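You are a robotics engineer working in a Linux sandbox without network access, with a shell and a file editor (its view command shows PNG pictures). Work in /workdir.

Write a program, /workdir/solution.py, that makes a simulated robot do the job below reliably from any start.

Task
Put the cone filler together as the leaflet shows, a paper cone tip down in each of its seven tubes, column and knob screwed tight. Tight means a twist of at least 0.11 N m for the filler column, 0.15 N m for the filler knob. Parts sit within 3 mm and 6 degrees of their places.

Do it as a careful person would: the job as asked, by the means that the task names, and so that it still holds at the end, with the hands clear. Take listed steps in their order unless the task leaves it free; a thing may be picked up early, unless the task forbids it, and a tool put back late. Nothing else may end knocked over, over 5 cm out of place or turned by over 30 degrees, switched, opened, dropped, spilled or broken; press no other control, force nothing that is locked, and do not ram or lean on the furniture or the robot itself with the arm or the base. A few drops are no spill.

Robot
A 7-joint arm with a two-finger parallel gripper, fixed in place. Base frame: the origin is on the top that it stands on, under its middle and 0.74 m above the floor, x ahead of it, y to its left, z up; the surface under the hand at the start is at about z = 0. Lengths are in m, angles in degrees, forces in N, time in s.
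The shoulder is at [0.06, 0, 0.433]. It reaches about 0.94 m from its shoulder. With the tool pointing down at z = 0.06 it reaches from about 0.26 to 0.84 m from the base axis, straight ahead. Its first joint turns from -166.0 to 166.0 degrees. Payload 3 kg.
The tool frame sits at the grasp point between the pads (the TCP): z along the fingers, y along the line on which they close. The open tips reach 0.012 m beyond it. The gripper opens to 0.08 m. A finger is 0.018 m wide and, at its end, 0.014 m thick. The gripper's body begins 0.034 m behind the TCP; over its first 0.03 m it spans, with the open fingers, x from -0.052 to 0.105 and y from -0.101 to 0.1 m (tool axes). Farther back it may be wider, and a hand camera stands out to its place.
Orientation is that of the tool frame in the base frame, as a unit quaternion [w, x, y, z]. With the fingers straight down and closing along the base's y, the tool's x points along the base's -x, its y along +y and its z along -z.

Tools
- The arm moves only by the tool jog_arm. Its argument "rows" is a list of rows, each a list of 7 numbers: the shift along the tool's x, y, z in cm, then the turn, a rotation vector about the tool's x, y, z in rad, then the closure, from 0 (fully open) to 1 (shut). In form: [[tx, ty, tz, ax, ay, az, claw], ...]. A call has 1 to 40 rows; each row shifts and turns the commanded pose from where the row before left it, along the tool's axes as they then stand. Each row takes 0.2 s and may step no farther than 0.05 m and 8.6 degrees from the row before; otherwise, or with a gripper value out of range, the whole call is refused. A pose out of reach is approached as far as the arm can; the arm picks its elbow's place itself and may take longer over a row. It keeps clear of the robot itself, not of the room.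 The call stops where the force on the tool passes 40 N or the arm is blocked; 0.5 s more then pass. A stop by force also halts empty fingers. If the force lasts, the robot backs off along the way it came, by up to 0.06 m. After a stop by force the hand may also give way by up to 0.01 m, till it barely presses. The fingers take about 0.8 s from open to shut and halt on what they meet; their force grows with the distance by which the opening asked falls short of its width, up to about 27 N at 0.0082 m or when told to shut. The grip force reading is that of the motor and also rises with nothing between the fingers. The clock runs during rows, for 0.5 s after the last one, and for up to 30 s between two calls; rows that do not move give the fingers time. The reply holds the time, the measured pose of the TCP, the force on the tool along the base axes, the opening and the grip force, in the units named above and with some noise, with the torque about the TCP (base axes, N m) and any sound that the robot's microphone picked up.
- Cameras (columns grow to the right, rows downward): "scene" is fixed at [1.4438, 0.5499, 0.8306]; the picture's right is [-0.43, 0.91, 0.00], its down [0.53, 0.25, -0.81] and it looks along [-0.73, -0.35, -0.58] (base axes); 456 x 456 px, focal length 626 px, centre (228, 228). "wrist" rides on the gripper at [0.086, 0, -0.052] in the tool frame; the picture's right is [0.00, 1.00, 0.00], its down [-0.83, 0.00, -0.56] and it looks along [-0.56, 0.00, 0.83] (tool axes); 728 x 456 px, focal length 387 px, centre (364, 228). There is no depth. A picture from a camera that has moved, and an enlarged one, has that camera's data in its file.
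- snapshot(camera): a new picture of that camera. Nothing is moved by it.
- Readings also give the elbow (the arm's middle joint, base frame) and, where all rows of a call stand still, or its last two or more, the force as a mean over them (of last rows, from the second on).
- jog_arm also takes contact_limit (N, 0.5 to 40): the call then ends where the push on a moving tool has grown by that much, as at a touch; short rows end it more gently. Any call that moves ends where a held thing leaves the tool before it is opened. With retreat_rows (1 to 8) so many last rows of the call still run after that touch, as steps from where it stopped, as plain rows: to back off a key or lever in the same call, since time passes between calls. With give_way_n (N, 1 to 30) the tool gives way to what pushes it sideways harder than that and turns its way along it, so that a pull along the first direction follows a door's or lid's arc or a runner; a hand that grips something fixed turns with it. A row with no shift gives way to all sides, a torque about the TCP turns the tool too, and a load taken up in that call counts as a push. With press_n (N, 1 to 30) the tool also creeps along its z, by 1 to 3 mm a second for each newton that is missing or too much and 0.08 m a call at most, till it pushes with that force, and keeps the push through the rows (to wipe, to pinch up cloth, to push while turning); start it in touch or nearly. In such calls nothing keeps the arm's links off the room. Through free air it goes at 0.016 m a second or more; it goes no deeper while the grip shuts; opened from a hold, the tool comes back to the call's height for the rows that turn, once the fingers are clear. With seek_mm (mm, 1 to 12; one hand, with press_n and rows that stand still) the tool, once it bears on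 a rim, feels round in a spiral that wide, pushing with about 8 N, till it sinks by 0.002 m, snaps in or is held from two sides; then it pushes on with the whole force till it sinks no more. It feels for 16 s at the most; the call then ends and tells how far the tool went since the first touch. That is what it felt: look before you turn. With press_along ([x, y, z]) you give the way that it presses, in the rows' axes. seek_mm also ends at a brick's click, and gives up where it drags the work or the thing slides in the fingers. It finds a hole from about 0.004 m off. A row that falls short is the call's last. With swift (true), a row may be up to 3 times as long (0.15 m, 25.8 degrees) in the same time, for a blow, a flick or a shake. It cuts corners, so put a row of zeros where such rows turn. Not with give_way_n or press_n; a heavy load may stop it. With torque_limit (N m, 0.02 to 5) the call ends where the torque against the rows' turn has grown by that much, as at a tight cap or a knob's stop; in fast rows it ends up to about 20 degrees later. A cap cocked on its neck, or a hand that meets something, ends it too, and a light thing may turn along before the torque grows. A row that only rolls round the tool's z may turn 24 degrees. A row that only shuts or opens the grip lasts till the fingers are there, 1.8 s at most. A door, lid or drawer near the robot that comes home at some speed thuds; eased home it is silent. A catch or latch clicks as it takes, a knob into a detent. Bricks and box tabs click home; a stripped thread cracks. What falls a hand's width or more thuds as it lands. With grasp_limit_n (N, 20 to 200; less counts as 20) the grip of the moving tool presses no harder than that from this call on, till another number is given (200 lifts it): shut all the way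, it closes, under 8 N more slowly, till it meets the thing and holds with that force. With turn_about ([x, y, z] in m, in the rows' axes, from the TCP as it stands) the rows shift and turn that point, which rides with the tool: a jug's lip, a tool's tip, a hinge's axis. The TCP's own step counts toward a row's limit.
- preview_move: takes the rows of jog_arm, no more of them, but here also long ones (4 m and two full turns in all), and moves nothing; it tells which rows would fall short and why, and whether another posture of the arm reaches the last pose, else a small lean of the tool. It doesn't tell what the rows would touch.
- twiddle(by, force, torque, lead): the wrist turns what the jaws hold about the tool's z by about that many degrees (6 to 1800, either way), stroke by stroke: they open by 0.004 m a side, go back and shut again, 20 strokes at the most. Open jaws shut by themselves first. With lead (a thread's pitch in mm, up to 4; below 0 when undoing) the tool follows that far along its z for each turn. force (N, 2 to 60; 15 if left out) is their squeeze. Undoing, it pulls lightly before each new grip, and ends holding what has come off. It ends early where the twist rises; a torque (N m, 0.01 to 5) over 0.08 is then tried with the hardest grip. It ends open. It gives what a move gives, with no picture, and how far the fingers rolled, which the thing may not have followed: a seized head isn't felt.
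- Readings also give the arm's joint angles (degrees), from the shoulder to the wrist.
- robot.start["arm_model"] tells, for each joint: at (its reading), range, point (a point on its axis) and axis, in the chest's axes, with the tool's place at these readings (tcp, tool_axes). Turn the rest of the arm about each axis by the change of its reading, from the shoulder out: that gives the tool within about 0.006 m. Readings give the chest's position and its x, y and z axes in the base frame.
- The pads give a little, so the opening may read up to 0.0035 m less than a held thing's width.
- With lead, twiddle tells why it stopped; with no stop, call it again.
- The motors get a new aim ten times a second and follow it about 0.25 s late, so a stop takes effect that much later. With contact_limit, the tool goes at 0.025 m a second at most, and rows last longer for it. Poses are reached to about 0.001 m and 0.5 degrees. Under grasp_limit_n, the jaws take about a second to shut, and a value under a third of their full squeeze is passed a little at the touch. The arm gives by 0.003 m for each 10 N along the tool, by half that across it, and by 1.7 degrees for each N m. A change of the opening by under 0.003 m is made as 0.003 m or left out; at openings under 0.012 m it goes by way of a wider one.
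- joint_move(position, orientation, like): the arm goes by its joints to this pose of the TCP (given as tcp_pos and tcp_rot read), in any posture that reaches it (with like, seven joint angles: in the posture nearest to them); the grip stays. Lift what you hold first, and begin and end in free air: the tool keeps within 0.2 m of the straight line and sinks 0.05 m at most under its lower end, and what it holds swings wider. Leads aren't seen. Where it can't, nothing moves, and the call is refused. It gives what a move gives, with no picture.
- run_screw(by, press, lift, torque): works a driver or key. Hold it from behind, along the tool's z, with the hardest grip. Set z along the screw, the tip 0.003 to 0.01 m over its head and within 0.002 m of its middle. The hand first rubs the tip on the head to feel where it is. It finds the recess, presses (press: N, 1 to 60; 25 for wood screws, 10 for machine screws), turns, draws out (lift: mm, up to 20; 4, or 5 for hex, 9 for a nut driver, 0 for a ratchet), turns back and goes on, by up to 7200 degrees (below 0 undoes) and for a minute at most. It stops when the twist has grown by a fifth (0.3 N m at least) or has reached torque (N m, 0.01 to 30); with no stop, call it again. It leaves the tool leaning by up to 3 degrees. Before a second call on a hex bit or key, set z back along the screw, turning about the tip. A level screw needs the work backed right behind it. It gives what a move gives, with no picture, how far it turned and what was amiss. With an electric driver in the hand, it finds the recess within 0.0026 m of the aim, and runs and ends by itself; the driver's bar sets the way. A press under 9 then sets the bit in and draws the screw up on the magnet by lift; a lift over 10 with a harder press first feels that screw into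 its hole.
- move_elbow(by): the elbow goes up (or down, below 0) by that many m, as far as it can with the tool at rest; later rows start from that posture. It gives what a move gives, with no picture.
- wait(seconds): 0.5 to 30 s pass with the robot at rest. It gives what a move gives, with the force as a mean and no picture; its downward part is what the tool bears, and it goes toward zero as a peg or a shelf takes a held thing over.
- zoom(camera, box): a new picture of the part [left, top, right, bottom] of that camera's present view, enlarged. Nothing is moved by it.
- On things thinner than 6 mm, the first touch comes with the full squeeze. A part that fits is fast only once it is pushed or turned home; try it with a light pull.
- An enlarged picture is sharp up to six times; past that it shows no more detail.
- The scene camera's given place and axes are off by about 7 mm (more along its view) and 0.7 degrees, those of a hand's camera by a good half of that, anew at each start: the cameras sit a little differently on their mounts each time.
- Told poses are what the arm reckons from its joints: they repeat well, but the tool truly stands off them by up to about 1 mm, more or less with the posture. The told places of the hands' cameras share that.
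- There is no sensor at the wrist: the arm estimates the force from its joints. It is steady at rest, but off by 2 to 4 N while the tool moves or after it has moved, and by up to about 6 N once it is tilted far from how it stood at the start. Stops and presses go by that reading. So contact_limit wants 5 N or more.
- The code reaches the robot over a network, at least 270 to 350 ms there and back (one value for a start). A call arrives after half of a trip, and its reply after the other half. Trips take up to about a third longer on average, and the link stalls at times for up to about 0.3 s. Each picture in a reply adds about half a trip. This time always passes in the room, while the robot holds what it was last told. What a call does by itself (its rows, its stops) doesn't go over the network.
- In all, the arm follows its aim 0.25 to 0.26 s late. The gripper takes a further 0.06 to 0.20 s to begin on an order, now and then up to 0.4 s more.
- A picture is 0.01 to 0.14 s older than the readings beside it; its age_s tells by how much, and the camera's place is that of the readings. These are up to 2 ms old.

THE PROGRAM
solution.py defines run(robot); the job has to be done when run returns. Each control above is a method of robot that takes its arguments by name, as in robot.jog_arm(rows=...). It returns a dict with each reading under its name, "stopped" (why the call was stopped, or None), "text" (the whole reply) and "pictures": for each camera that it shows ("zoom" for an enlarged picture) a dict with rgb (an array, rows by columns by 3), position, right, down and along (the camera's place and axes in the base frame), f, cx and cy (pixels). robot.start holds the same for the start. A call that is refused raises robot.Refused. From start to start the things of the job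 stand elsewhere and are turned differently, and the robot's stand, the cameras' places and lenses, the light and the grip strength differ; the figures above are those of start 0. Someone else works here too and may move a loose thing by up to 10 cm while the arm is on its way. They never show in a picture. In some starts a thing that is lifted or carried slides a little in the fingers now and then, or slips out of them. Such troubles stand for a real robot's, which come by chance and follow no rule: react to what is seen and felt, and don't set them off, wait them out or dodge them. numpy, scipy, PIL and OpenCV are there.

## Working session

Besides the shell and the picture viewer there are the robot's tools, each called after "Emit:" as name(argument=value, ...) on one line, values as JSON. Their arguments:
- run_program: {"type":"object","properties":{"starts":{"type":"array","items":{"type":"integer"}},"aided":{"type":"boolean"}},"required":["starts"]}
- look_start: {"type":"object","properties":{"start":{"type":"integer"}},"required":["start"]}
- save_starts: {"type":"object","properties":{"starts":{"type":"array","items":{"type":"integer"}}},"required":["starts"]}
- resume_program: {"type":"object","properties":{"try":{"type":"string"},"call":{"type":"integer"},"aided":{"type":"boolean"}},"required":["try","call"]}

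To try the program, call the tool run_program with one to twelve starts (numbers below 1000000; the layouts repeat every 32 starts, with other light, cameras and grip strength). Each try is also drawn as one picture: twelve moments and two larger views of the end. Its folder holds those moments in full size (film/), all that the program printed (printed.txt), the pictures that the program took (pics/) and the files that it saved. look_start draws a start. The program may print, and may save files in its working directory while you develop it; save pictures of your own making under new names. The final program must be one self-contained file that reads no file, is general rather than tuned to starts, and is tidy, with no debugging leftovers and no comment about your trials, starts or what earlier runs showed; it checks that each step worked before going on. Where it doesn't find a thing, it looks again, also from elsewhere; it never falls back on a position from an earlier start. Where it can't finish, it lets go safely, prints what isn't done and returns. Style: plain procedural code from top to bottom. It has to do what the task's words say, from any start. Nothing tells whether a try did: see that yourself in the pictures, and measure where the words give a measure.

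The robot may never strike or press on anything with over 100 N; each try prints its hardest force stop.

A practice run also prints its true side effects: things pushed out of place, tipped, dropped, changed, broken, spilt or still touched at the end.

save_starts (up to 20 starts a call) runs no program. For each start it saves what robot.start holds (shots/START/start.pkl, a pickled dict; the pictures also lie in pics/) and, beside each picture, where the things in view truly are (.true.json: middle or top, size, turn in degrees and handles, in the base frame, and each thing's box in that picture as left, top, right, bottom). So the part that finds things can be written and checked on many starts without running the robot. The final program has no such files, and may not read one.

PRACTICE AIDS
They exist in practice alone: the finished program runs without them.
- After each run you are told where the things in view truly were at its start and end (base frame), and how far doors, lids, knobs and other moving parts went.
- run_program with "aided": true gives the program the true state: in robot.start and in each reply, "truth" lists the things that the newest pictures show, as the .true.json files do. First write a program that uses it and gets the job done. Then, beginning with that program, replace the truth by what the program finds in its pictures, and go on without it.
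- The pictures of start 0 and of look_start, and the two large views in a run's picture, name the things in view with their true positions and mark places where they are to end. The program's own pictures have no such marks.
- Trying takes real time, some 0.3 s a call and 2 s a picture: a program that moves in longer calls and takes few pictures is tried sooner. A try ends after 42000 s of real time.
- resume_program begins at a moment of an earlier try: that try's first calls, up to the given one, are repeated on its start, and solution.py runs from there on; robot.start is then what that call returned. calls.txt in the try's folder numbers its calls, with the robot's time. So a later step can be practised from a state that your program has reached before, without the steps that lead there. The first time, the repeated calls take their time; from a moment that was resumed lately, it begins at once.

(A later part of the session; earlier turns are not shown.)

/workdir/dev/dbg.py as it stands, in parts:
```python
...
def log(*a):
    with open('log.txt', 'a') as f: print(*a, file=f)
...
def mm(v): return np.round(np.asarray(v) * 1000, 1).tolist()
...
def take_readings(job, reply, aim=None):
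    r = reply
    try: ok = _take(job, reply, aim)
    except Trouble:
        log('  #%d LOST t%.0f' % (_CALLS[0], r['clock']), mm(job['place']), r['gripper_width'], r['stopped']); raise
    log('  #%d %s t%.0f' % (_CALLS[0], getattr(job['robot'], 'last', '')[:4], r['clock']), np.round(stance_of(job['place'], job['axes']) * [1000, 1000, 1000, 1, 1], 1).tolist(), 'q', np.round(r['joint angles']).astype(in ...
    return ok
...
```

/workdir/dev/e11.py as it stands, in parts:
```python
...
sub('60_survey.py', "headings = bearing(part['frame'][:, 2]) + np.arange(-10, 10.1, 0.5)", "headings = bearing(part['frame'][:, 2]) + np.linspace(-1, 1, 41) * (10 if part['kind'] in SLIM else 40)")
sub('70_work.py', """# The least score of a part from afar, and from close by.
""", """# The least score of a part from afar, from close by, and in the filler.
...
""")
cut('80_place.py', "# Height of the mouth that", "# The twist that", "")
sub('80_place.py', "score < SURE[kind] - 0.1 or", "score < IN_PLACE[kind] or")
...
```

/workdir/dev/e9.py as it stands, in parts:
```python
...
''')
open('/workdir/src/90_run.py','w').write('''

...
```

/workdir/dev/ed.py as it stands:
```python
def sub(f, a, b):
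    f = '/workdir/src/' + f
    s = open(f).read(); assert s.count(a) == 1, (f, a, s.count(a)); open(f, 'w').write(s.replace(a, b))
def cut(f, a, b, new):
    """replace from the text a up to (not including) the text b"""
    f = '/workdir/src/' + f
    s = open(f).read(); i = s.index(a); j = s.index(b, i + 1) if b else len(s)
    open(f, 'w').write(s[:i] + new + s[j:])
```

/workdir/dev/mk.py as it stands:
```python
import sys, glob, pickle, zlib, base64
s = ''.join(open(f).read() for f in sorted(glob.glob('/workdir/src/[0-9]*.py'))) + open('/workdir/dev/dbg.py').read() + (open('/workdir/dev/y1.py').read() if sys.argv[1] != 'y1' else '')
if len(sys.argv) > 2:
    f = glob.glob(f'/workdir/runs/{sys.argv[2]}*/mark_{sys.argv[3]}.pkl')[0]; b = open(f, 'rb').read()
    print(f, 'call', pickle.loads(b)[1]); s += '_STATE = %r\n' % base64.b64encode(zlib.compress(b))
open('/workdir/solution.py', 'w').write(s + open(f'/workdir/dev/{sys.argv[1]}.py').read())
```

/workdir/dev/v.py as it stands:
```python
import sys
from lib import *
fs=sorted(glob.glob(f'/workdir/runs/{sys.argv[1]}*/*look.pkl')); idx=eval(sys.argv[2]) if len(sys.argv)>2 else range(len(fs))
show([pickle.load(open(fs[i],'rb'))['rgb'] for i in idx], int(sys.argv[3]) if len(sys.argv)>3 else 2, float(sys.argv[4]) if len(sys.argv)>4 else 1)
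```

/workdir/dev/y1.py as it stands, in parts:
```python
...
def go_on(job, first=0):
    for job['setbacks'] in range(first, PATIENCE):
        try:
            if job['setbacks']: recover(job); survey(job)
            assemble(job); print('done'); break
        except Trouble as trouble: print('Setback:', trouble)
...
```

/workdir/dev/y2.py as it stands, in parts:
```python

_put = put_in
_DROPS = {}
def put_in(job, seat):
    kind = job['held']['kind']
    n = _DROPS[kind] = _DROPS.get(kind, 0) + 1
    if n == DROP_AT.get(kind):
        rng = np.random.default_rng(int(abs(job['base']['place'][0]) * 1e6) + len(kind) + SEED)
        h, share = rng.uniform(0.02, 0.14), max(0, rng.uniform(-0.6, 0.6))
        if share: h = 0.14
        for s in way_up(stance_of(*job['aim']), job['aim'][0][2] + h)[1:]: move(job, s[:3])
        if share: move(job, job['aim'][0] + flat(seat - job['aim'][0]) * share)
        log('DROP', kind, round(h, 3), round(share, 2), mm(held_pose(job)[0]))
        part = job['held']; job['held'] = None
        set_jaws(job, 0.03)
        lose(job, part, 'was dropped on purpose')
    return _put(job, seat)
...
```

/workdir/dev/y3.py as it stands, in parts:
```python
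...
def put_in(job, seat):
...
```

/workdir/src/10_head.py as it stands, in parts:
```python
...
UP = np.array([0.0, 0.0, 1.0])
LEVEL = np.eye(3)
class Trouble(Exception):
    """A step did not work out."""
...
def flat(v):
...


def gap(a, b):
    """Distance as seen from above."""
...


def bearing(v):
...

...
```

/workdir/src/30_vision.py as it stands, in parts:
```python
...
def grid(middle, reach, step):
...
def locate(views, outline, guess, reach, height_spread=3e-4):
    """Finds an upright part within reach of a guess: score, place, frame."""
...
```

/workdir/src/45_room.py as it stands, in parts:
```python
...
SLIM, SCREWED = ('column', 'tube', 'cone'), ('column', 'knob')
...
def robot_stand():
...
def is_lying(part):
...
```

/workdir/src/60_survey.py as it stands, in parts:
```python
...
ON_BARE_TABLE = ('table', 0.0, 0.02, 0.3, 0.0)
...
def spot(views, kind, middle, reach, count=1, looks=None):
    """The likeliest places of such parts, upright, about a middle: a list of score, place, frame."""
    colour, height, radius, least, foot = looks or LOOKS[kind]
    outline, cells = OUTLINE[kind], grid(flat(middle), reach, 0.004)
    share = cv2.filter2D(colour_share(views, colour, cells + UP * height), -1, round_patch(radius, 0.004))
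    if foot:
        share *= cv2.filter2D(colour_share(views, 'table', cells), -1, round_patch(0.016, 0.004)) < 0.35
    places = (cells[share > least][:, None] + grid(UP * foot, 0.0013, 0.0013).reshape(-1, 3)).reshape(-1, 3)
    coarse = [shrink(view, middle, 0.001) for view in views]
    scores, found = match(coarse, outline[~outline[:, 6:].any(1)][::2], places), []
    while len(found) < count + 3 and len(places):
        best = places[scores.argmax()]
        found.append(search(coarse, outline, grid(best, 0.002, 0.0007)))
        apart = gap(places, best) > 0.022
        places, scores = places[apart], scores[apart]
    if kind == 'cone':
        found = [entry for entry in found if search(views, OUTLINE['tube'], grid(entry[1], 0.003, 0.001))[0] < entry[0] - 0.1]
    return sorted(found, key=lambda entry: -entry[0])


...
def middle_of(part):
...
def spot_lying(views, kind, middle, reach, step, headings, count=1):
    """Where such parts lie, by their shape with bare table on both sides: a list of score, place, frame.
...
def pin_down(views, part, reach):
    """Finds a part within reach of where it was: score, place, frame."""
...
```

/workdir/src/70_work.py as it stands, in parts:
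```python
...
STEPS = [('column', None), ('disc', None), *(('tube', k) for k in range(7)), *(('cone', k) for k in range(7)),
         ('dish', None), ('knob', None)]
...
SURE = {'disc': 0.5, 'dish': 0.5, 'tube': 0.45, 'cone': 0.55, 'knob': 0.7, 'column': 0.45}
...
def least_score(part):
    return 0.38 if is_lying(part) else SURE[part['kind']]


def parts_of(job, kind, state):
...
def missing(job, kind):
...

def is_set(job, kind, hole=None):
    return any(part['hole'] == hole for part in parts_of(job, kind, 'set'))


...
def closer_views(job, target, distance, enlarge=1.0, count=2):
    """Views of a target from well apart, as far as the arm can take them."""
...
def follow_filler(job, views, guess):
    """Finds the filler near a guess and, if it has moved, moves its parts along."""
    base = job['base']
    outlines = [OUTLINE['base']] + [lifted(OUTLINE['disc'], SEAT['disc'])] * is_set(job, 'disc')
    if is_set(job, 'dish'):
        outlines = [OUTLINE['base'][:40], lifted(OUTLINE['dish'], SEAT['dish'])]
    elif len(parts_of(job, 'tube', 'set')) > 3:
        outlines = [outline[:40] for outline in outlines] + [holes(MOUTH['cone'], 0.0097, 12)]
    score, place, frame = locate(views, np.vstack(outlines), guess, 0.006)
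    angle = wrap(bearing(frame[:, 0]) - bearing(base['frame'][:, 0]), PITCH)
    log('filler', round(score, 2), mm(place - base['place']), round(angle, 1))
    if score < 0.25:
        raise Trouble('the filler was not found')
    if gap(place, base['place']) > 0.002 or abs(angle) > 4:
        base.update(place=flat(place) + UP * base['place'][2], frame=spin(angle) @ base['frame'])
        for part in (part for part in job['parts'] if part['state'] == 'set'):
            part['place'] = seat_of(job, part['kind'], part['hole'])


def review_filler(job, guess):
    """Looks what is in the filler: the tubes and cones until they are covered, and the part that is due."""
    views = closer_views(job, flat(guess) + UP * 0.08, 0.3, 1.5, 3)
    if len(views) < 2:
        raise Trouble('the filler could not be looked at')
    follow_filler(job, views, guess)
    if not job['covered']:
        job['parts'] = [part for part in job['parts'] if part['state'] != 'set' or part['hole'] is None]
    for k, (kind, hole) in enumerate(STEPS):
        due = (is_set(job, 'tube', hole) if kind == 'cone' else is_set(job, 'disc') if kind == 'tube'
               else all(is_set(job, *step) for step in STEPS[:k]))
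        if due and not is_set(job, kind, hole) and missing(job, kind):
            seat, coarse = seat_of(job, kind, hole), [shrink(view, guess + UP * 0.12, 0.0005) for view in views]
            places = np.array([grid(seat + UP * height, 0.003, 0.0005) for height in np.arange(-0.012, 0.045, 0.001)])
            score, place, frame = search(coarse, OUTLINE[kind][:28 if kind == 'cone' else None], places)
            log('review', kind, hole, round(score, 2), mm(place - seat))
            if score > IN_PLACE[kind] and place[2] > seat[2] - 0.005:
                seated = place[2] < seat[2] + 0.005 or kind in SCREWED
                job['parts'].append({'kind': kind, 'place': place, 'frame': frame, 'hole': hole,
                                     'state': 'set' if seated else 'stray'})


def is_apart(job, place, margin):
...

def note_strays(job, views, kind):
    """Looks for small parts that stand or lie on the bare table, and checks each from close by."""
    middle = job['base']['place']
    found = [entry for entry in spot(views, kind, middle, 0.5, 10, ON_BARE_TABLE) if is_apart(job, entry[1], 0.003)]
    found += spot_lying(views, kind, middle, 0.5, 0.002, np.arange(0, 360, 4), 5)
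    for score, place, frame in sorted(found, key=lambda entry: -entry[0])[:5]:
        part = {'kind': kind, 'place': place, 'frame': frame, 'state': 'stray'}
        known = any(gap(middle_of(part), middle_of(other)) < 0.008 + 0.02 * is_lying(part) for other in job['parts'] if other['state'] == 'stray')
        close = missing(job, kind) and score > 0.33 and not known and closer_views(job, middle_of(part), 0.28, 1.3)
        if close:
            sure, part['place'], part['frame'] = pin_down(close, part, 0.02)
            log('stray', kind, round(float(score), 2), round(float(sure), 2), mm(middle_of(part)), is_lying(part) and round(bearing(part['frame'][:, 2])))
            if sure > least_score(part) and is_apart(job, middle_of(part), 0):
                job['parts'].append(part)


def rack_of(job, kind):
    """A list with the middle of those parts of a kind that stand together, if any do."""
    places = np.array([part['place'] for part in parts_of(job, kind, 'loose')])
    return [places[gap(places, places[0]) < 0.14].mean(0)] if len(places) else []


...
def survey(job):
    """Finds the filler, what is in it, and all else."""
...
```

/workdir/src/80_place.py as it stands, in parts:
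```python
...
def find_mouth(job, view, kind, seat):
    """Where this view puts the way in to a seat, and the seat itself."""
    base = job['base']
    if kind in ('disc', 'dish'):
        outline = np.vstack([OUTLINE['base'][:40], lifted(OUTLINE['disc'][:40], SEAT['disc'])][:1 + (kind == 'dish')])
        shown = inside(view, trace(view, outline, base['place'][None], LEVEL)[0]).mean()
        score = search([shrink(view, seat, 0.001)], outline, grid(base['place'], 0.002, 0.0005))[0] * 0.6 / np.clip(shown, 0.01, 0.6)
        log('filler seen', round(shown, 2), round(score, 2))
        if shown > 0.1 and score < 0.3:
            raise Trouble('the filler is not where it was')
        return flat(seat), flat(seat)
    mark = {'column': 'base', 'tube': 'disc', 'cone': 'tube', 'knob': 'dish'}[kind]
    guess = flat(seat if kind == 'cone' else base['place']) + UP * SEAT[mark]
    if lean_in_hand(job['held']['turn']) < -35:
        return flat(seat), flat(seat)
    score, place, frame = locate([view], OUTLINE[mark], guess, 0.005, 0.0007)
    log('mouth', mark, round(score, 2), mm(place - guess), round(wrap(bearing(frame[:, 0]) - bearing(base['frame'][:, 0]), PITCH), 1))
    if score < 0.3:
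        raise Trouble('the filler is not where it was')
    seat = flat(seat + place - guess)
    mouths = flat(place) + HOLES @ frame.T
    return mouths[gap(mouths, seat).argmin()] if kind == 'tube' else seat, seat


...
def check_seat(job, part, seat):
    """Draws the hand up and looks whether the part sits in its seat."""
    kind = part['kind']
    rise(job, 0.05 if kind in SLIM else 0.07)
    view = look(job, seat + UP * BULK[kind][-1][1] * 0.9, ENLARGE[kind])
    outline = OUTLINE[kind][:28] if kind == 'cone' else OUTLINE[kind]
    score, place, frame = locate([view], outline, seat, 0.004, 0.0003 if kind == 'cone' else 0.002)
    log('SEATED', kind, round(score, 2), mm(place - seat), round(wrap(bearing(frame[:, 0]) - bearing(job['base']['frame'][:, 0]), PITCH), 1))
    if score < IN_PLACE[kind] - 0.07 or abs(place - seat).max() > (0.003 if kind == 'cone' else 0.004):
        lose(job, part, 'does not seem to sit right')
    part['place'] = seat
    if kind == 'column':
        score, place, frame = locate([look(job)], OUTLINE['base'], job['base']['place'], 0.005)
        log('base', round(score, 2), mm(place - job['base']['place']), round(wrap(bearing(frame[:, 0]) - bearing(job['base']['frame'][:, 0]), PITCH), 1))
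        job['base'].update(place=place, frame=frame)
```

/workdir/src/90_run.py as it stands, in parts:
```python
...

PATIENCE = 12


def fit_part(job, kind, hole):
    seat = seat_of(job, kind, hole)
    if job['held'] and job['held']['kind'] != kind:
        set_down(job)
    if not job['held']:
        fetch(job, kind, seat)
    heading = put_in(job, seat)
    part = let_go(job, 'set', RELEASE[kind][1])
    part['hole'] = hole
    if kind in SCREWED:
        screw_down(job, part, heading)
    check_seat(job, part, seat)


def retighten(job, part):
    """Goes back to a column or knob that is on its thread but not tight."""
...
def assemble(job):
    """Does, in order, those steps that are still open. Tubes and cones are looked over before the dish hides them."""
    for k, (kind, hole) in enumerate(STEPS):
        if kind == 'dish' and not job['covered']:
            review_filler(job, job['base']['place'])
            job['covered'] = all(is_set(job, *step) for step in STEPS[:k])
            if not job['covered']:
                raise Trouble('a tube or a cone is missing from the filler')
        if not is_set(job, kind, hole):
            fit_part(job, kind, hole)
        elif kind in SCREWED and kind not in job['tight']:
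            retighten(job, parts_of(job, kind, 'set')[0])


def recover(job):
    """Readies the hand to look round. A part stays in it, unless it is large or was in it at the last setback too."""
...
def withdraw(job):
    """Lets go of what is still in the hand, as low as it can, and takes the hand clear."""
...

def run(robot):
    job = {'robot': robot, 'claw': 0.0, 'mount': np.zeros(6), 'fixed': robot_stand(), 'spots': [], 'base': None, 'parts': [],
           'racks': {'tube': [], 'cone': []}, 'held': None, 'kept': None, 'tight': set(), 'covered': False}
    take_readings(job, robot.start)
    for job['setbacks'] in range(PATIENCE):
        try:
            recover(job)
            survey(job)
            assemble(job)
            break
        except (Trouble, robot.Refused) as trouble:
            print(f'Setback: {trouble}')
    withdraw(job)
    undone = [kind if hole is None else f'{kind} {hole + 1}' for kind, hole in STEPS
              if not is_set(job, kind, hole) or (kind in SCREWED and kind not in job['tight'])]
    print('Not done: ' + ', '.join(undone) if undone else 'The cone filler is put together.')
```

```bash
cd /workdir && for r in runs/043*; do echo == $r; grep -E "^(SHIFT|TROUBLE|mouth|filler|NOT IN|sight|SEATED|dish \[|knob \[|FELT|FOOT)" $r/log.txt | awk '/^SHIFT/{n=9} /^TROUBLE/{if(n<=0) print prev; n=3} {if(n>0) print; n--; prev=$0}' | cut -c1-75 | sed -e 's/ \[\[.*//' | tr '\n' ';' | cut -c1-3000; echo; done
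```

```text
== runs/043_start35
SHIFT base [-16.6, 62.6, 0.0] 5;mouth base 0.12 [2.7, -1.1, -0.0] -13.8;TROUBLE the filler is not where it was;filler 0.92 [16.4, -62.1, -0.7] -5.3;dish [0.66, 0.23, 0.18, 0.17, 0.16, 0.15, 0.13];SHIFT tube [80.5, 38.0, 0.0] -16;sight tube 0.21 [14.5, 10.1, -0.0] [353.7, -22.9, 6.0];TROUBLE the tube is not where it was;filler 0.42 [0.1, -0.1, 0.3] -0.5;dish [0.8, 0.23, 0.2, 0.16, 0.15, 0.13, 0.13];SHIFT base [33.2, 44.6, 0.0] 7;mouth disc 0.07 [3.4, -2.6, -0.1] -12.3;TROUBLE the filler is not where it was;filler 0.4 [-33.0, -44.6, -0.2] -7.4;dish [0.8, 0.21, 0.17, 0.17, 0.16, 0.13, 0.1];SHIFT base [-48.8, 21.4, 0.0] 17;mouth dish 0.09 [4.4, 5.6, 1.2] 14.8;TROUBLE the filler is not where it was;filler 0.22 [55.9, -25.9, 0.1] 22.0;TROUBLE the filler was not found;filler 0.65 [48.6, -21.3, -0.5] -17.4;knob [0.48, 0.41, 0.37, 0.35, 0.32, 0.28, 0.28];sight knob 0.05 [-3.8, 2.2, 0.0] [630.3, 87.5, 15.7];TROUBLE the knob is not where it was;filler 0.65 [-0.3, -0.1, -0.5] 0.1;knob [0.84, 0.41, 0.38, 0.34, 0.32, 0.3, 0.28];

== runs/043_start37
SHIFT base [20.6, 16.3, 0.0] -20;mouth base 0.28 [-5.4, -4.9, 0.7] -5.8;TROUBLE the filler is not where it was;filler 0.95 [-20.3, -15.9, -0.1] 19.9;dish [0.47, 0.13, 0.11, 0.1, 0.09, 0.08, 0.06];SHIFT base [82.3, 8.5, 0.0] 2;mouth disc 0.03 [-0.6, -3.0, 0.0] 6.9;TROUBLE the filler is not where it was;filler 0.44 [-81.8, -8.1, -0.0] -1.1;dish [0.74, 0.25, 0.23, 0.14, 0.14, 0.13, 0.11];SHIFT base [31.6, -26.4, 0.0] 15;mouth tube 0.35 [0.3, -4.9, -0.1] 25.2;NOT IN;mouth tube 0.65 [1.2, -3.2, -0.0] 25.2;NOT IN;mouth tube 0.74 [0.6, -0.2, 0.4] 25.2;NOT IN;mouth tube 0.65 [-0.6, -0.2, -0.2] 25.2;NOT IN;NOT IN;TROUBLE the cone would not go in;filler 0.71 [-31.5, 26.4, -0.9] -16.1;dish [0.52, 0.23, 0.19, 0.16, 0.13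, 0.13, 0.07];SHIFT cone [30.8, -28.4, 0.0] -12;sight cone 0.18 [-7.6, -0.4, -0.0] [252.2, 179.3, 6.0];TROUBLE the cone is not where it was;filler 0.68 [-0.2, -0.0, -0.7] -0.0;dish [0.87, 0.21, 0.17, 0.16, 0.14, 0.12, 0.11];

== runs/043_start39
SHIFT column [-91.4, -30.9, 0.0] -3;sight column 0.16 [3.4, -14.6, -0.0] [505.1, 191.7, 10.0];TROUBLE the column is not where it was;filler 0.96 [-0.4, -0.1, -0.6] -0.1;dish [0.73, 0.15, 0.13, 0.12, 0.1, 0.1, 0.09];SHIFT base [-35.6, -79.0, 0.0] -7;mouth base 0.1 [-1.8, 3.9, -0.1] -15.0;TROUBLE the filler is not where it was;filler 0.95 [35.3, 78.7, -0.7] 6.7;dish [0.37, 0.11, 0.09, 0.09, 0.08, 0.07, 0.06];SHIFT base [39.1, 68.1, 0.0] -7;mouth disc 0.05 [3.3, -2.4, 0.7] 25.3;TROUBLE the filler is not where it was;filler 0.41 [-38.9, -68.7, 0.0] 6.0;dish [] [];sight tube 0.29 [6.0, -12.4, -0.0] [732.3, 164.5, 6.0];TROUBLE the tube is not where it was;filler 0.52 [0.1, -0.4, -0.0] 0.7;dish [0.73, 0.21, 0.13, 0.13, 0.11, 0.1, 0.1];SHIFT base [49.8, -31.6, 0.0] 6;mouth tube 0.16 [0.7, 5.4, -0.1] 10.0;TROUBLE the filler is not where it was;filler 0.7 [-49.8, 32.3, -0.2] -4.5;dish [] [];filler 0.63 [-0.2, 0.1, -0.1] 0.1;TROUBLE no dish was found;filler 0.62 [-0.1, 0.3, -0.0] 0.2;dish [0.55, 0.23, 0.18, 0.15, 0.14, 0.12, 0.08];sight knob 0.78 [0.1, 0.2, -0.0] [640.9, 157.5, 0.0];TROUBLE the knob slipped out of the fingers;filler 0.66 [-0.5, 0.1, -0.2] 0.0;knob [0.85, 0.3, 0.29, 0.26, 0.26, 0.25, 0.25];

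== runs/043_start40
SHIFT base [-6.9, 49.0, 0.0] -4;mouth base 0.06 [-4.4, 4.8, -0.2] 24.8;TROUBLE the filler is not where it was;filler 0.94 [7.2, -48.8, -0.1] 3.6;dish [0.4, 0.14, 0.11, 0.09, 0.07, 0.06, 0.05];NOT IN;TROUBLE the column would not go in;filler 0.94 [-3.4, 2.6, 0.1] -0.1;dish [0.82, 0.2, 0.17, 0.15, 0.13, 0.11, 0.09];SHIFT base [47.6, 20.6, 0.0] 2;filler seen 0.35 0.14;TROUBLE the filler is not where it was;filler 0.86 [-47.3, -20.6, -0.5] -2.1;dish [0.57, 0.2, 0.17, 0.16, 0.13, 0.12, 0.08];SHIFT tube [-13.2, 21.6, 0.0] 4;sight tube 0.25 [-1.5, 0.8, -0.0] [202.3, -681.6, 6.0];TROUBLE the tube is not where it was;filler 0.42 [0.5, 0.2, 0.3] -0.3;dish [0.74, 0.21, 0.19, 0.15, 0.12, 0.12, 0.09];sight tube 0.8 [0.2, -0.0, 0.0] [193.3, -829.4, 6.0];TROUBLE the tube slipped out of the fingers;filler 0.61 [0.2, 0.2, -0.2] -0.1;dish [0.8, 0.18, 0.14, 0.14, 0.12, 0.09, 0.08];sight tube 0.77 [0.2, -0.0, 0.0] [193.5, -829.5, 6.0];TROUBLE the tube slipped out of the fingers;filler 0.61 [0.4, 0.2, -0.5] -0.0;dish [0.51, 0.18, 0.16, 0.14, 0.14, 0.11, 0.1];filler 0.58 [0.4, 0.3, -0.7] 0.2;TROUBLE no dish was found;filler 0.57 [0.5, 0.3, -0.3] 0.2;dish [0.73, 0.24, 0.24, 0.16, 0.12, 0.12, 0.11];SHIFT base [-14.4, 54.1, 0.0] -5;filler seen 0.0 0.33;FELT [1.1, -0.6, 5.6];NOT IN;filler seen 0.18 0.03;TROUBLE the filler is not where it was;filler 0.59 [14.3, -55.0, 0.1] 3.6;dish [0.84, 0.23, 0.21, 0.15, 0.14, 0.13, 0.12];sight knob 0.08 [-15.4, -5.4, -0.0] [214.4, -612.5, -0.0];TROUBLE the knob is not where it was;

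== runs/043_start44
SHIFT base [-59.9, 63.9, 0.0] -8;mouth base 0.15 [6.0, -5.0, 0.4] -9.7;TROUBLE the filler is not where it was;filler 0.93 [59.6, -64.2, -0.7] 7.4;dish [0.54, 0.15, 0.11, 0.11, 0.09, 0.09, 0.09];SHIFT base [24.8, -18.5, 0.0] -7;mouth disc 0.14 [1.9, 0.3, -0.2] 16.3;TROUBLE the filler is not where it was;filler 0.4 [-24.9, 17.7, 1.2] 4.6;dish [0.81, 0.25, 0.14, 0.13, 0.13, 0.11, 0.1];SEATED tube 0.84 [4.6, 3.7, 2.0] 2.5;TROUBLE the tube does not seem to sit right;filler 0.65 [0.4, 0.6, 0.0] 2.5;dish [0.81, 0.14, 0.13, 0.13, 0.12, 0.12, 0.1];SEATED cone 0.71 [-0.1, 4.3, -0.1] 2.5;TROUBLE the cone does not seem to sit right;filler 0.63 [0.3, 0.6, 0.2] 2.4;dish [0.83, 0.27, 0.16, 0.15, 0.14, 0.09, 0.08];NOT IN;TROUBLE the cone would not go in;filler 0.68 [0.1, 0.6, 0.1] 1.8;dish [0.77, 0.19, 0.17, 0.17, 0.13, 0.12, 0.11];SHIFT cone [3.5, -35.6, 0.0] -8;sight cone 0.23 [9.2, -5.3, -0.0] [683.0, -283.1, 6.0];TROUBLE the cone is not where it was;filler 0.64 [0.0, 0.4, 0.1] 1.8;dish [0.81, 0.15, 0.13, 0.12, 0.12, 0.11, 0.11];SHIFT base [42.7, 30.5, 0.0] -7;mouth dish 0.06 [-6.1, -3.1, 0.8] -17.7;TROUBLE the filler is not where it was;filler 0.66 [-43.5, -30.3, -0.3] 7.0;mouth dish 0.7 [0.8, 0.3, -0.5] 0.1;

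== runs/043_start47
SHIFT column [-10.1, -84.3, 0.0] -15;sight column 0.09 [-0.6, 14.5, -0.0] [575.7, 184.4, 10.0];TROUBLE the column is not where it was;filler 0.95 [-0.1, 0.1, -0.7] -0.0;dish [0.86, 0.22, 0.18, 0.18, 0.17, 0.15, 0.12];SHIFT base [58.2, -30.1, 0.0] -9;mouth base 0.11 [-1.3, -1.5, -0.5] 13.4;TROUBLE the filler is not where it was;filler 0.95 [-58.3, 30.4, -0.1] 8.9;dish [0.84, 0.22, 0.19, 0.17, 0.14, 0.12, 0.11];SHIFT base [-62.5, 44.3, 0.0] -4;filler seen 0.52 -0.03;TROUBLE the filler is not where it was;filler 0.87 [62.2, -44.0, -0.6] 3.6;dish [0.74, 0.23, 0.21, 0.18, 0.13, 0.13, 0.09];sight dish 0.08 [3.2, -4.1, 0.0] [269.2, -60.9, -0.0];TROUBLE the dish is not where it was;filler 0.64 [0.4, 0.5, -0.1] 0.2;dish [0.86, 0.24, 0.18, 0.17, 0.16, 0.13, 0.13];SHIFT base [-29.1, -16.2, 0.0] 19;mouth dish 0.05 [4.4, -1.2, 0.8] 20.8;TROUBLE the filler is not where it was;filler 0.68 [29.6, 16.1, -0.1] -18.8;mouth dish 0.65 [-0.2, -0.0, -0.3] 0.0;
```

```bash
cd /workdir && sed -n '/^SHIFT/,/column would not/p' runs/043_start40/log.txt | awk '/STEP/{s=1} s' | grep -v -E "^(way|MARK|  TEXT)" | head -42 | sed -e 's/ q \[[^]]*\]//' -e 's/ M \[[^]]*\]//' | cut -c1-150
```

```text
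STEP column None
ends [(0.1, [9.0, 0.0]), (0.3, [21.0, 0.0]), (0.5, [-3.0, 0.0])]
  #97 join t216 [-65.6, -437.4, 281.8, -173.8, 8.2] F [1.3, -1.1, -1.0] w 0.0127 41.2  
  #98 join t221 [90.9, -527.9, 271.1, 9.3, 0.1] F [-1.2, -1.5, 0.7] w 0.0127 40.9  
  #99 jog_ t225 [90.2, -529.3, 176.5, 9.2, 0.1] F [0.9, -0.4, 0.0] w 0.0127 40.9  
lowered [-0.6, -0.5, -0.5]
  look 36
  #101 jog_ t229 [89.7, -529.5, 216.7, 9.2, 0.1] F [0.7, -1.5, -1.8] w 0.0127 41.0  
  look 37
held column 2 score 0.57 moved [-12.0, -0.5, 3.6] turned [ 0.2 -6.7  0. ] offset [-12.3, -0.3, 100.6] SLID
mouth base 0.93 [-0.7, -0.4, 0.4] 0.2
ends [(0.2, [9.0, 7.0]), (0.3, [21.0, 7.0]), (0.6, [-3.0, 7.0])]
  #103 join t236 [90.3, -528.5, 286.1, 9.2, 6.8] F [-0.9, -2.6, -2.7] w 0.0127 40.5  
  #104 join t237 [90.4, -529.0, 276.4, 9.2, 6.8] F [-1.1, -1.7, -1.7] w 0.0127 41.0  
  #105 jog_ t241 [89.5, -528.7, 181.7, 9.3, 7.0] F [-0.1, -1.2, 0.0] w 0.0127 41.0  
lowered [-0.8, 0.6, 0.4]
  look 38
held column 1 score 0.61 moved [0.1, -0.0, 0.1] turned [0.  0.1 0. ] offset [-12.3, -0.3, 100.6] 
mouth base 0.93 [-0.6, -0.0, 0.2] 0.2
  #107 jog_ t247 [89.8, -529.3, 148.2, 9.3, 7.0] F [0.1, -1.1, -1.7] w 0.0127 41.1  
lowered [0.0, -0.0, -0.2]
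  look 39
held column 1 score 0.57 moved [0.0, 0.0, 0.1] turned [-0.   0.1 -0. ] offset [-12.2, -0.3, 100.8] 
mouth base 0.93 [-0.3, -0.2, -0.1] 0.2
  #109 jog_ t250 [89.0, -529.9, 143.6, 9.3, 7.0] F [0.5, -2.6, -0.9] w 0.0127 41.8  
  #110 jog_ t252 [89.8, -529.0, 139.2, 9.3, 7.0] F [1.4, -0.6, -0.2] w 0.0127 41.2  
  #111 jog_ t254 [91.1, -528.4, 127.4, 9.3, 6.9] F [2.6, 0.7, -0.4] w 0.0127 41.3 NOT stopped in row 8: the force on the tool changed by as much as wa
  #112 jog_ t255 [91.1, -528.4, 127.4, 9.4, 6.9] F [4.9, 1.1, -2.4] w 0.0127 41.2  
  #113 jog_ t256 [91.1, -528.5, 127.4, 9.4, 6.7] F [3.5, 0.8, -0.7] w 0.0127 41.0 NOT stopped in row 3: the force on the tool changed by as much as wa
lowered [2.0, 1.0, 3.9]
FOOT [2.0, 1.0, 25.9]
NOT IN
  #114 jog_ t258 [89.0, -529.7, 151.4, 9.3, 6.7] F [0.6, -2.0, -1.1] w 0.0127 40.7  
ends [(0.2, [9.0, 7.0]), (0.3, [21.0, 7.0]), (0.6, [-3.0, 7.0])]
  #115 join t259 [89.3, -529.0, 285.9, 9.3, 6.8] F [0.5, -1.6, -1.7] w 0.0127 41.1  
  #116 join t260 [88.7, -529.0, 276.8, 9.3, 6.8] F [0.1, -1.2, -0.3] w 0.0127 41.3  
  #117 jog_ t265 [89.4, -529.8, 181.3, 9.3, 6.8] F [1.5, -2.4, -0.9] w 0.0127 40.9  
lowered [0.3, -0.7, -0.2]
  look 40
held column 1 score 0.61 moved [0.1, 0.4, -0.0] turned [-0.2  0.1 -0. ] offset [-12.1, 0.1, 100.7] 
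mouth base 0.94 [-3.5, 2.5, -0.2] -0.1
  #119 jog_ t270 [86.0, -526.4, 148.6, 9.3, 6.8] F [-0.1, -2.5, 0.4] w 0.0127 41.1  
```

```bash
cd /workdir && grep -E "^(STEP|SHIFT|TROUBLE|mouth|filler|NOT IN|SEATED|held|FELT|lowered|review)" runs/043_start44/log.txt | sed -n '/STEP tube 2/,/cone would not/p' | grep -v review | sed -e 's/ offset.*//' -e 's/lowered/lw/' | tr '\n' ';' | cut -c1-5200
```

```text
STEP tube 2;SHIFT base [24.8, -18.5, 0.0] -7;lw [0.3, -0.4, 0.2];held tube 1 score 0.51 moved [0.4, 0.4, -0.7] turned [-0.2  0.  -0.1];mouth disc 0.14 [1.9, 0.3, -0.2] 16.3;TROUBLE the filler is not where it was;filler 0.4 [-24.9, 17.7, 1.2] 4.6;STEP tube 2;lw [0.0, 0.3, -0.3];held tube 1 score 0.42 moved [-0.3, -0.2, -0.3] turned [ 0.1 -0.3  0.1];mouth disc 0.73 [1.5, -2.1, 2.2] -0.2;lw [0.4, -0.4, -0.6];held tube 1 score 0.62 moved [0.1, 0.2, 0.1] turned [-0.1  0.  -0.1];mouth disc 0.66 [2.3, -1.7, 1.1] -0.2;lw [-0.5, -0.3, -0.5];lw [0.1, 1.2, -0.7];lw [-0.3, -0.1, 5.3];FELT [-0.6, 0.1, -4.5];SEATED tube 0.74 [1.1, -1.2, 0.8] 2.5;STEP tube 3;lw [-0.1, 0.3, 0.3];held tube 1 score 0.56 moved [-0.6, 0.4, 0.9] turned [-0.3 -0.1 -0.2];mouth disc 0.71 [2.4, 1.4, 1.2] 1.2;lw [-0.2, 0.0, 0.1];held tube 1 score 0.67 moved [0.4, -0.0, -1.0] turned [ 0.1 -0.6  0. ];mouth disc 0.66 [3.4, 0.9, 1.3] 1.1;lw [0.3, -0.0, 0.3];lw [0.2, 0.8, 0.6];lw [-0.8, -0.9, 0.5];SEATED tube 0.78 [3.1, 2.0, 1.7] 2.5;STEP tube 4;lw [0.5, -0.9, -0.6];held tube 1 score 0.59 moved [1.6, 0.5, -0.1] turned [-0.2  0.4 -0.2];mouth disc 0.5 [1.8, 1.2, 1.5] -0.5;lw [0.5, 0.2, 0.1];held tube 1 score 0.67 moved [-0.1, -0.3, -0.6] turned [ 0.1 -0.3  0.1];mouth disc 0.51 [2.2, 1.6, 2.3] -0.6;lw [-0.2, -0.5, 0.2];lw [-0.5, 0.1, 0.3];lw [0.3, -0.2, 0.3];SEATED tube 0.87 [2.2, 1.3, 2.3] 2.5;STEP tube 5;lw [-0.4, -1.0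, 0.0];held tube 1 score 0.73 moved [1.1, 0.2, -0.5] turned [-0.2  0.2 -0.2];mouth disc 0.4 [0.8, 1.5, 0.9] -0.2;lw [0.5, 0.9, -0.1];held tube 1 score 0.77 moved [0.6, -0.2, -0.3] turned [0.1 0.  0.1];mouth disc 0.34 [1.1, 1.8, 2.3] 0.0;lw [-0.4, 0.2, -0.6];lw [0.3, -0.1, -0.1];lw [-0.1, -0.4, -0.7];SEATED tube 0.86 [2.1, 1.8, 1.7] 2.5;STEP tube 6;lw [0.8, -0.8, -0.5];held tube 1 score 0.80 moved [1.4, 0.6, -0.1] turned [-0.2  0.4 -0.2];mouth disc 0.45 [2.8, 2.3, 1.2] 1.4;lw [-0.1, 0.4, -0.1];held tube 1 score 0.82 moved [0.6, -0.1, -0.4] turned [ 0.1 -0.   0.1];mouth disc 0.47 [2.9, 2.2, 2.0] 1.4;lw [0.1, 0.3, -0.6];lw [0.6, 0.1, -0.9];lw [-0.1, -0.6, -0.4];SEATED tube 0.84 [4.6, 3.7, 2.0] 2.5;TROUBLE the tube does not seem to sit right;filler 0.65 [0.4, 0.6, 0.0] 2.5;STEP cone 0;lw [0.2, 0.0, -0.1];held cone 1 score 0.61 moved [0.4, 0.3, 0.2] turned [-0.1  0.2  0. ];mouth tube 0.73 [0.4, 3.3, 0.4] 2.5;lw [-0.4, 0.5, 0.1];lw [0.0, 0.4, -0.9];SEATED cone 0.71 [-0.1, 4.3, -0.1] 2.5;TROUBLE the cone does not seem to sit right;filler 0.63 [0.3, 0.6, 0.2] 2.4;STEP cone 0;lw [-0.0, 0.1, -0.4];held cone 1 score 0.60 moved [0.0, 0.2, -0.0] turned [ 0.  0. -0.];mouth tube 0.64 [0.3, 3.4, 0.3] 2.5;lw [1.2, -0.2, 18.1];NOT IN;lw [0.6, 0.4, -0.1];held cone 1 score 0.66 moved [0.0, 0.0, 0.0] turned [-0.  0.  0.];mouth tube 0.68 [0.1, -1.2, 0.9] 2.5;lw [0.3, -0.2, 18.0];NOT IN;lw [0.1, 0.5, 0.1];held cone 1 score 0.65 moved [0.1, 0.0, -0.0] turned [-0.   0.1  0. ];mouth tube 0.67 [0.0, 0.2, 0.5] 2.5;lw [0.7, -0.6, 18.3];NOT IN;lw [0.7, 0.4, -0.7];held cone 1 score 0.64 moved [0.0, 0.1, 0.0] turned [-0.  0. -0.];mouth tube 0.66 [-0.1, -0.0, 0.5] 2.5;lw [0.3, -0.5, 18.1];NOT IN;TROUBLE the cone would not go in;
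```

```bash
cd /workdir && grep -E "^(held|FOOT|  look|SHIFT|mouth)" runs/043_start40/log.txt | sed -n '/SHIFT/,$p' | head -44 | grep -v "  look" | cut -c1-130; grep -n -m3 -B3 "^held column" runs/043_start40/log.txt | grep look; cd dev; cat v2.py | head -20; python3 v.py 043_start40 "[22,36,37,38]" 4 0.55
```

```text
SHIFT base [-6.9, 49.0, 0.0] -4
held column 1 score 0.61 moved [-0.3, 0.2, 0.3] turned [-0.1 -0.   0. ] offset [-0.3, 0.2, 97.0] 
mouth base 0.06 [-4.4, 4.8, -0.2] 24.8
held column 2 score 0.57 moved [-12.0, -0.5, 3.6] turned [ 0.2 -6.7  0. ] offset [-12.3, -0.3, 100.6] SLID
mouth base 0.93 [-0.7, -0.4, 0.4] 0.2
held column 1 score 0.61 moved [0.1, -0.0, 0.1] turned [0.  0.1 0. ] offset [-12.3, -0.3, 100.6] 
mouth base 0.93 [-0.6, -0.0, 0.2] 0.2
held column 1 score 0.57 moved [0.0, 0.0, 0.1] turned [-0.   0.1 -0. ] offset [-12.2, -0.3, 100.8] 
mouth base 0.93 [-0.3, -0.2, -0.1] 0.2
FOOT [2.0, 1.0, 25.9]
held column 1 score 0.61 moved [0.1, 0.4, -0.0] turned [-0.2  0.1 -0. ] offset [-12.1, 0.1, 100.7] 
mouth base 0.94 [-3.5, 2.5, -0.2] -0.1
held column 1 score 0.57 moved [0.1, -0.0, 0.1] turned [0.  0.1 0. ] offset [-12.0, 0.1, 100.8] 
mouth base 0.92 [-3.7, 2.8, -0.0] -0.1
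FOOT [0.1, -1.0, 31.9]
held column 1 score 0.59 moved [-0.9, 0.3, -0.1] turned [-0.1 -0.4 -0. ] offset [-12.9, 0.3, 100.7] 
mouth base 0.93 [-3.8, 2.7, 0.2] -0.1
held column 1 score 0.60 moved [0.0, 0.0, 0.0] turned [-0.  0. -0.] offset [-12.9, 0.4, 100.7] 
82-  look 18
170-  look 36
172-  look 37
181-  look 38
import sys
from lib import *
cols=int(sys.argv[1]); ims=[]
for run,idx in zip(sys.argv[2::2], sys.argv[3::2]):
  fs=sorted(glob.glob(f'/workdir/runs/{run}*/*look.pkl'))
  for i in eval(idx):
    v=load(fs[i]); held=[p for p in v['parts'] if p['state']=='held']
    items=[]
    if held:
        h=held[0]; pl,ax=v['tool']; items=[(HELD_OUTLINE[h['kind']], pl+ax@h['offset'], ax@h['turn'])]
    im=overlay(v,items,2)[330:, 2*364-140:2*364+140].copy()
    cv2.putText(im,str(i),(5,20),0,0.7,(255,255,255),2); ims.append(im)
show(ims,cols)
```

View /workdir/tmp/m.png

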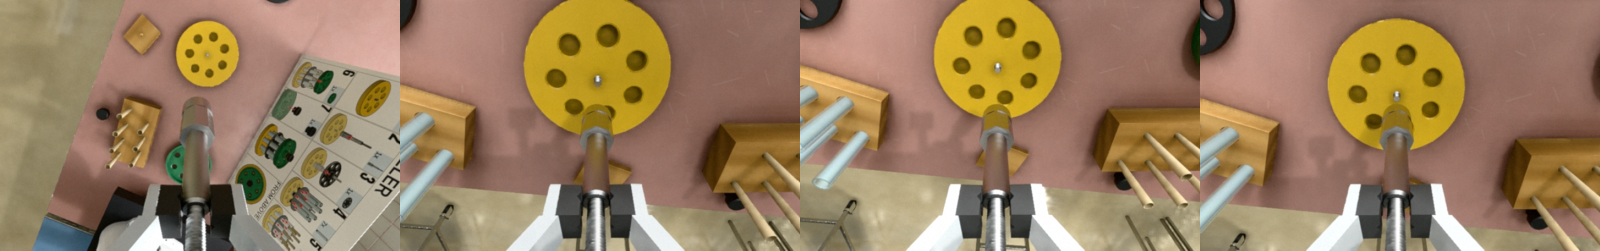

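```bash
cd /workdir/dev && python3 - <<'E'
from ed import *
sub('70_work.py', "    return 0.38 if is_lying(part) else SURE[part['kind']]", "    return (0.38 if part['kind'] in SLIM else 0.6) if is_lying(part) else SURE[part['kind']]")
sub('70_work.py', "locate(views, np.vstack(outlines), guess, 0.006)", "locate(views, np.vstack(outlines), guess, 0.012)")
sub('70_work.py', "> 0.002 or abs(angle) > 4:", "> 0.0015 or abs(angle) > 1.5:")
sub('70_work.py', """            places = np.array([grid(seat + UP * height, 0.003, 0.0005) for height in np.arange(-0.012, 0.045, 0.001)])
""", """            if kind == 'cone':
                seat = flat(part_in(job, 'tube', hole)['place']) + UP * seat[2]
            places = np.array([grid(seat + UP * height, 0.0035, 0.0005) for height in np.arange(-0.012, 0.045, 0.001)])
""")
sub('70_work.py', """def is_set(job, kind, hole=None):
    return any(part['hole'] == hole for part in parts_of(job, kind, 'set'))
""", """def part_in(job, kind, hole=None):
    return next((part for part in parts_of(job, kind, 'set') if part['hole'] == hole), None)


def is_set(job, kind, hole=None):
    return part_in(job, kind, hole) is not None
""")
cut('70_work.py', "def note_strays(", "def rack_of(", '''def check_stray(job, guess):
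    """Lists a part that a closer look finds near a guess. Seen from above, a standing knob is much like a lying one."""
    close = closer_views(job, middle_of(guess), 0.28, 1.3)
    for part in [{**guess, 'place': flat(middle_of(guess)), 'frame': LEVEL}, guess][:bool(close) * (1 + is_lying(guess))]:
        score, part['place'], part['frame'] = pin_down(close, part, 0.02)
        log('stray', part['kind'], round(float(score), 2), mm(middle_of(part)), is_lying(part) and round(bearing(part['frame'][:, 2])))
        if score > least_score(part) and is_apart(job, middle_of(part), 0):
            job['parts'].append(part)
            return


def note_strays(job, views, kind):
    """Looks for small parts that stand or lie on the bare table."""
    middle = job['base']['place']
    found = [entry for entry in spot(views, kind, middle, 0.5, 10, ON_BARE_TABLE) if is_apart(job, entry[1], 0.003)]
    found += spot_lying(views, kind, middle, 0.5, 0.002, np.arange(0, 360, 4), 5)
    for score, place, frame in sorted(found, key=lambda entry: -entry[0])[:5]:
        guess = {'kind': kind, 'place': place, 'frame': frame, 'state': 'stray'}
        known = any(gap(middle_of(guess), middle_of(other)) < 0.008 + 0.02 * is_lying(guess)
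                    for other in job['parts'] if other['state'] == 'stray')
        if missing(job, kind) and score > 0.33 and not known:
            check_stray(job, guess)


''')
sub('80_place.py', "    if score < 0.3:\n        raise Trouble('the filler is not where it was')\n    seat = flat", "    if score < (0.25 if mark == 'disc' else 0.45):\n        raise Trouble('the filler is not where it was')\n    seat = flat")
sub('80_place.py', "locate([view], outline, seat, 0.004, 0.0003", "locate([view], outline, seat, 0.005, 0.0003")
sub('80_place.py', "abs(place - seat).max() > (0.003 if kind == 'cone' else 0.004):", "gap(place, seat) > 0.005 or abs(place - seat)[2] > 0.004:")
sub('90_run.py', "retighten(job, parts_of(job, kind, 'set')[0])", "retighten(job, part_in(job, kind))")
sub('90_run.py', "PATIENCE = 12\n", "# Setbacks in a row, with no step gained, after which the job is given up.\nPATIENCE = 6\n")
cut('90_run.py', "def run(robot):", None, '''def open_steps(job):
    return [kind if hole is None else f'{kind} {hole + 1}' for kind, hole in STEPS
            if not is_set(job, kind, hole) or (kind in SCREWED and kind not in job['tight'])]


def run(robot):
    job = {'robot': robot, 'claw': 0.0, 'mount': np.zeros(6), 'fixed': robot_stand(), 'spots': [], 'base': None,
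           'parts': [], 'racks': {'tube': [], 'cone': []}, 'held': None, 'kept': None, 'tight': set(),
           'covered': False, 'setbacks': 0}
    take_readings(job, robot.start)
    fewest, stalled = len(STEPS), 0
    while open_steps(job) and stalled < PATIENCE:
        try:
            recover(job)
            survey(job)
            assemble(job)
        except (Trouble, robot.Refused) as trouble:
            print(f'Setback: {trouble}')
            job['setbacks'] += 1
        stalled = 1 if len(open_steps(job)) < fewest else stalled + 1
        fewest = min(fewest, len(open_steps(job)))
    withdraw(job)
    print('Not done: ' + ', '.join(open_steps(job)) if open_steps(job) else 'The cone filler is put together.')
''')
E
sed -i '/^PATIENCE/d' y2.py y3.py; sed -i 's/range(first, PATIENCE)/range(first, 8)/' y1.py; sed -i 's/SEED = {.*/SEED = {"tube": 2, "cone": 3}, 1/; s/max(0, rng.uniform(-0.6, 0.6))/rng.uniform(0.05, 0.5)/' y2.py; tail -3 y2.py; cd ..; python3 dev/mk.py y2 && python3 -c "import solution"
```

```text
        lose(job, part, 'was dropped on purpose')
    return _put(job, seat)
DROP_AT, SEED = {"tube": 2, "cone": 3}, 1
```

```bash
cd /workdir/dev && python3 - <<'E'
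from ed import *
sub('70_work.py', """    for part in [{**guess, 'place': flat(middle_of(guess)), 'frame': LEVEL}, guess][:bool(close) * (1 + is_lying(guess))]:
""", """    if not close:
        return
    upright = {**guess, 'place': flat(middle_of(guess)), 'frame': LEVEL}
    for part in (upright, guess) if is_lying(guess) else (upright,):
""")
sub('90_run.py', "    heading = put_in(job, seat)\n", "    job['tight'].discard(kind)\n    heading = put_in(job, seat)\n")
E
cd ..; python3 dev/mk.py y2 && python3 -c "import solution"; cp -r src src_v4
```

```text
(no output)
```

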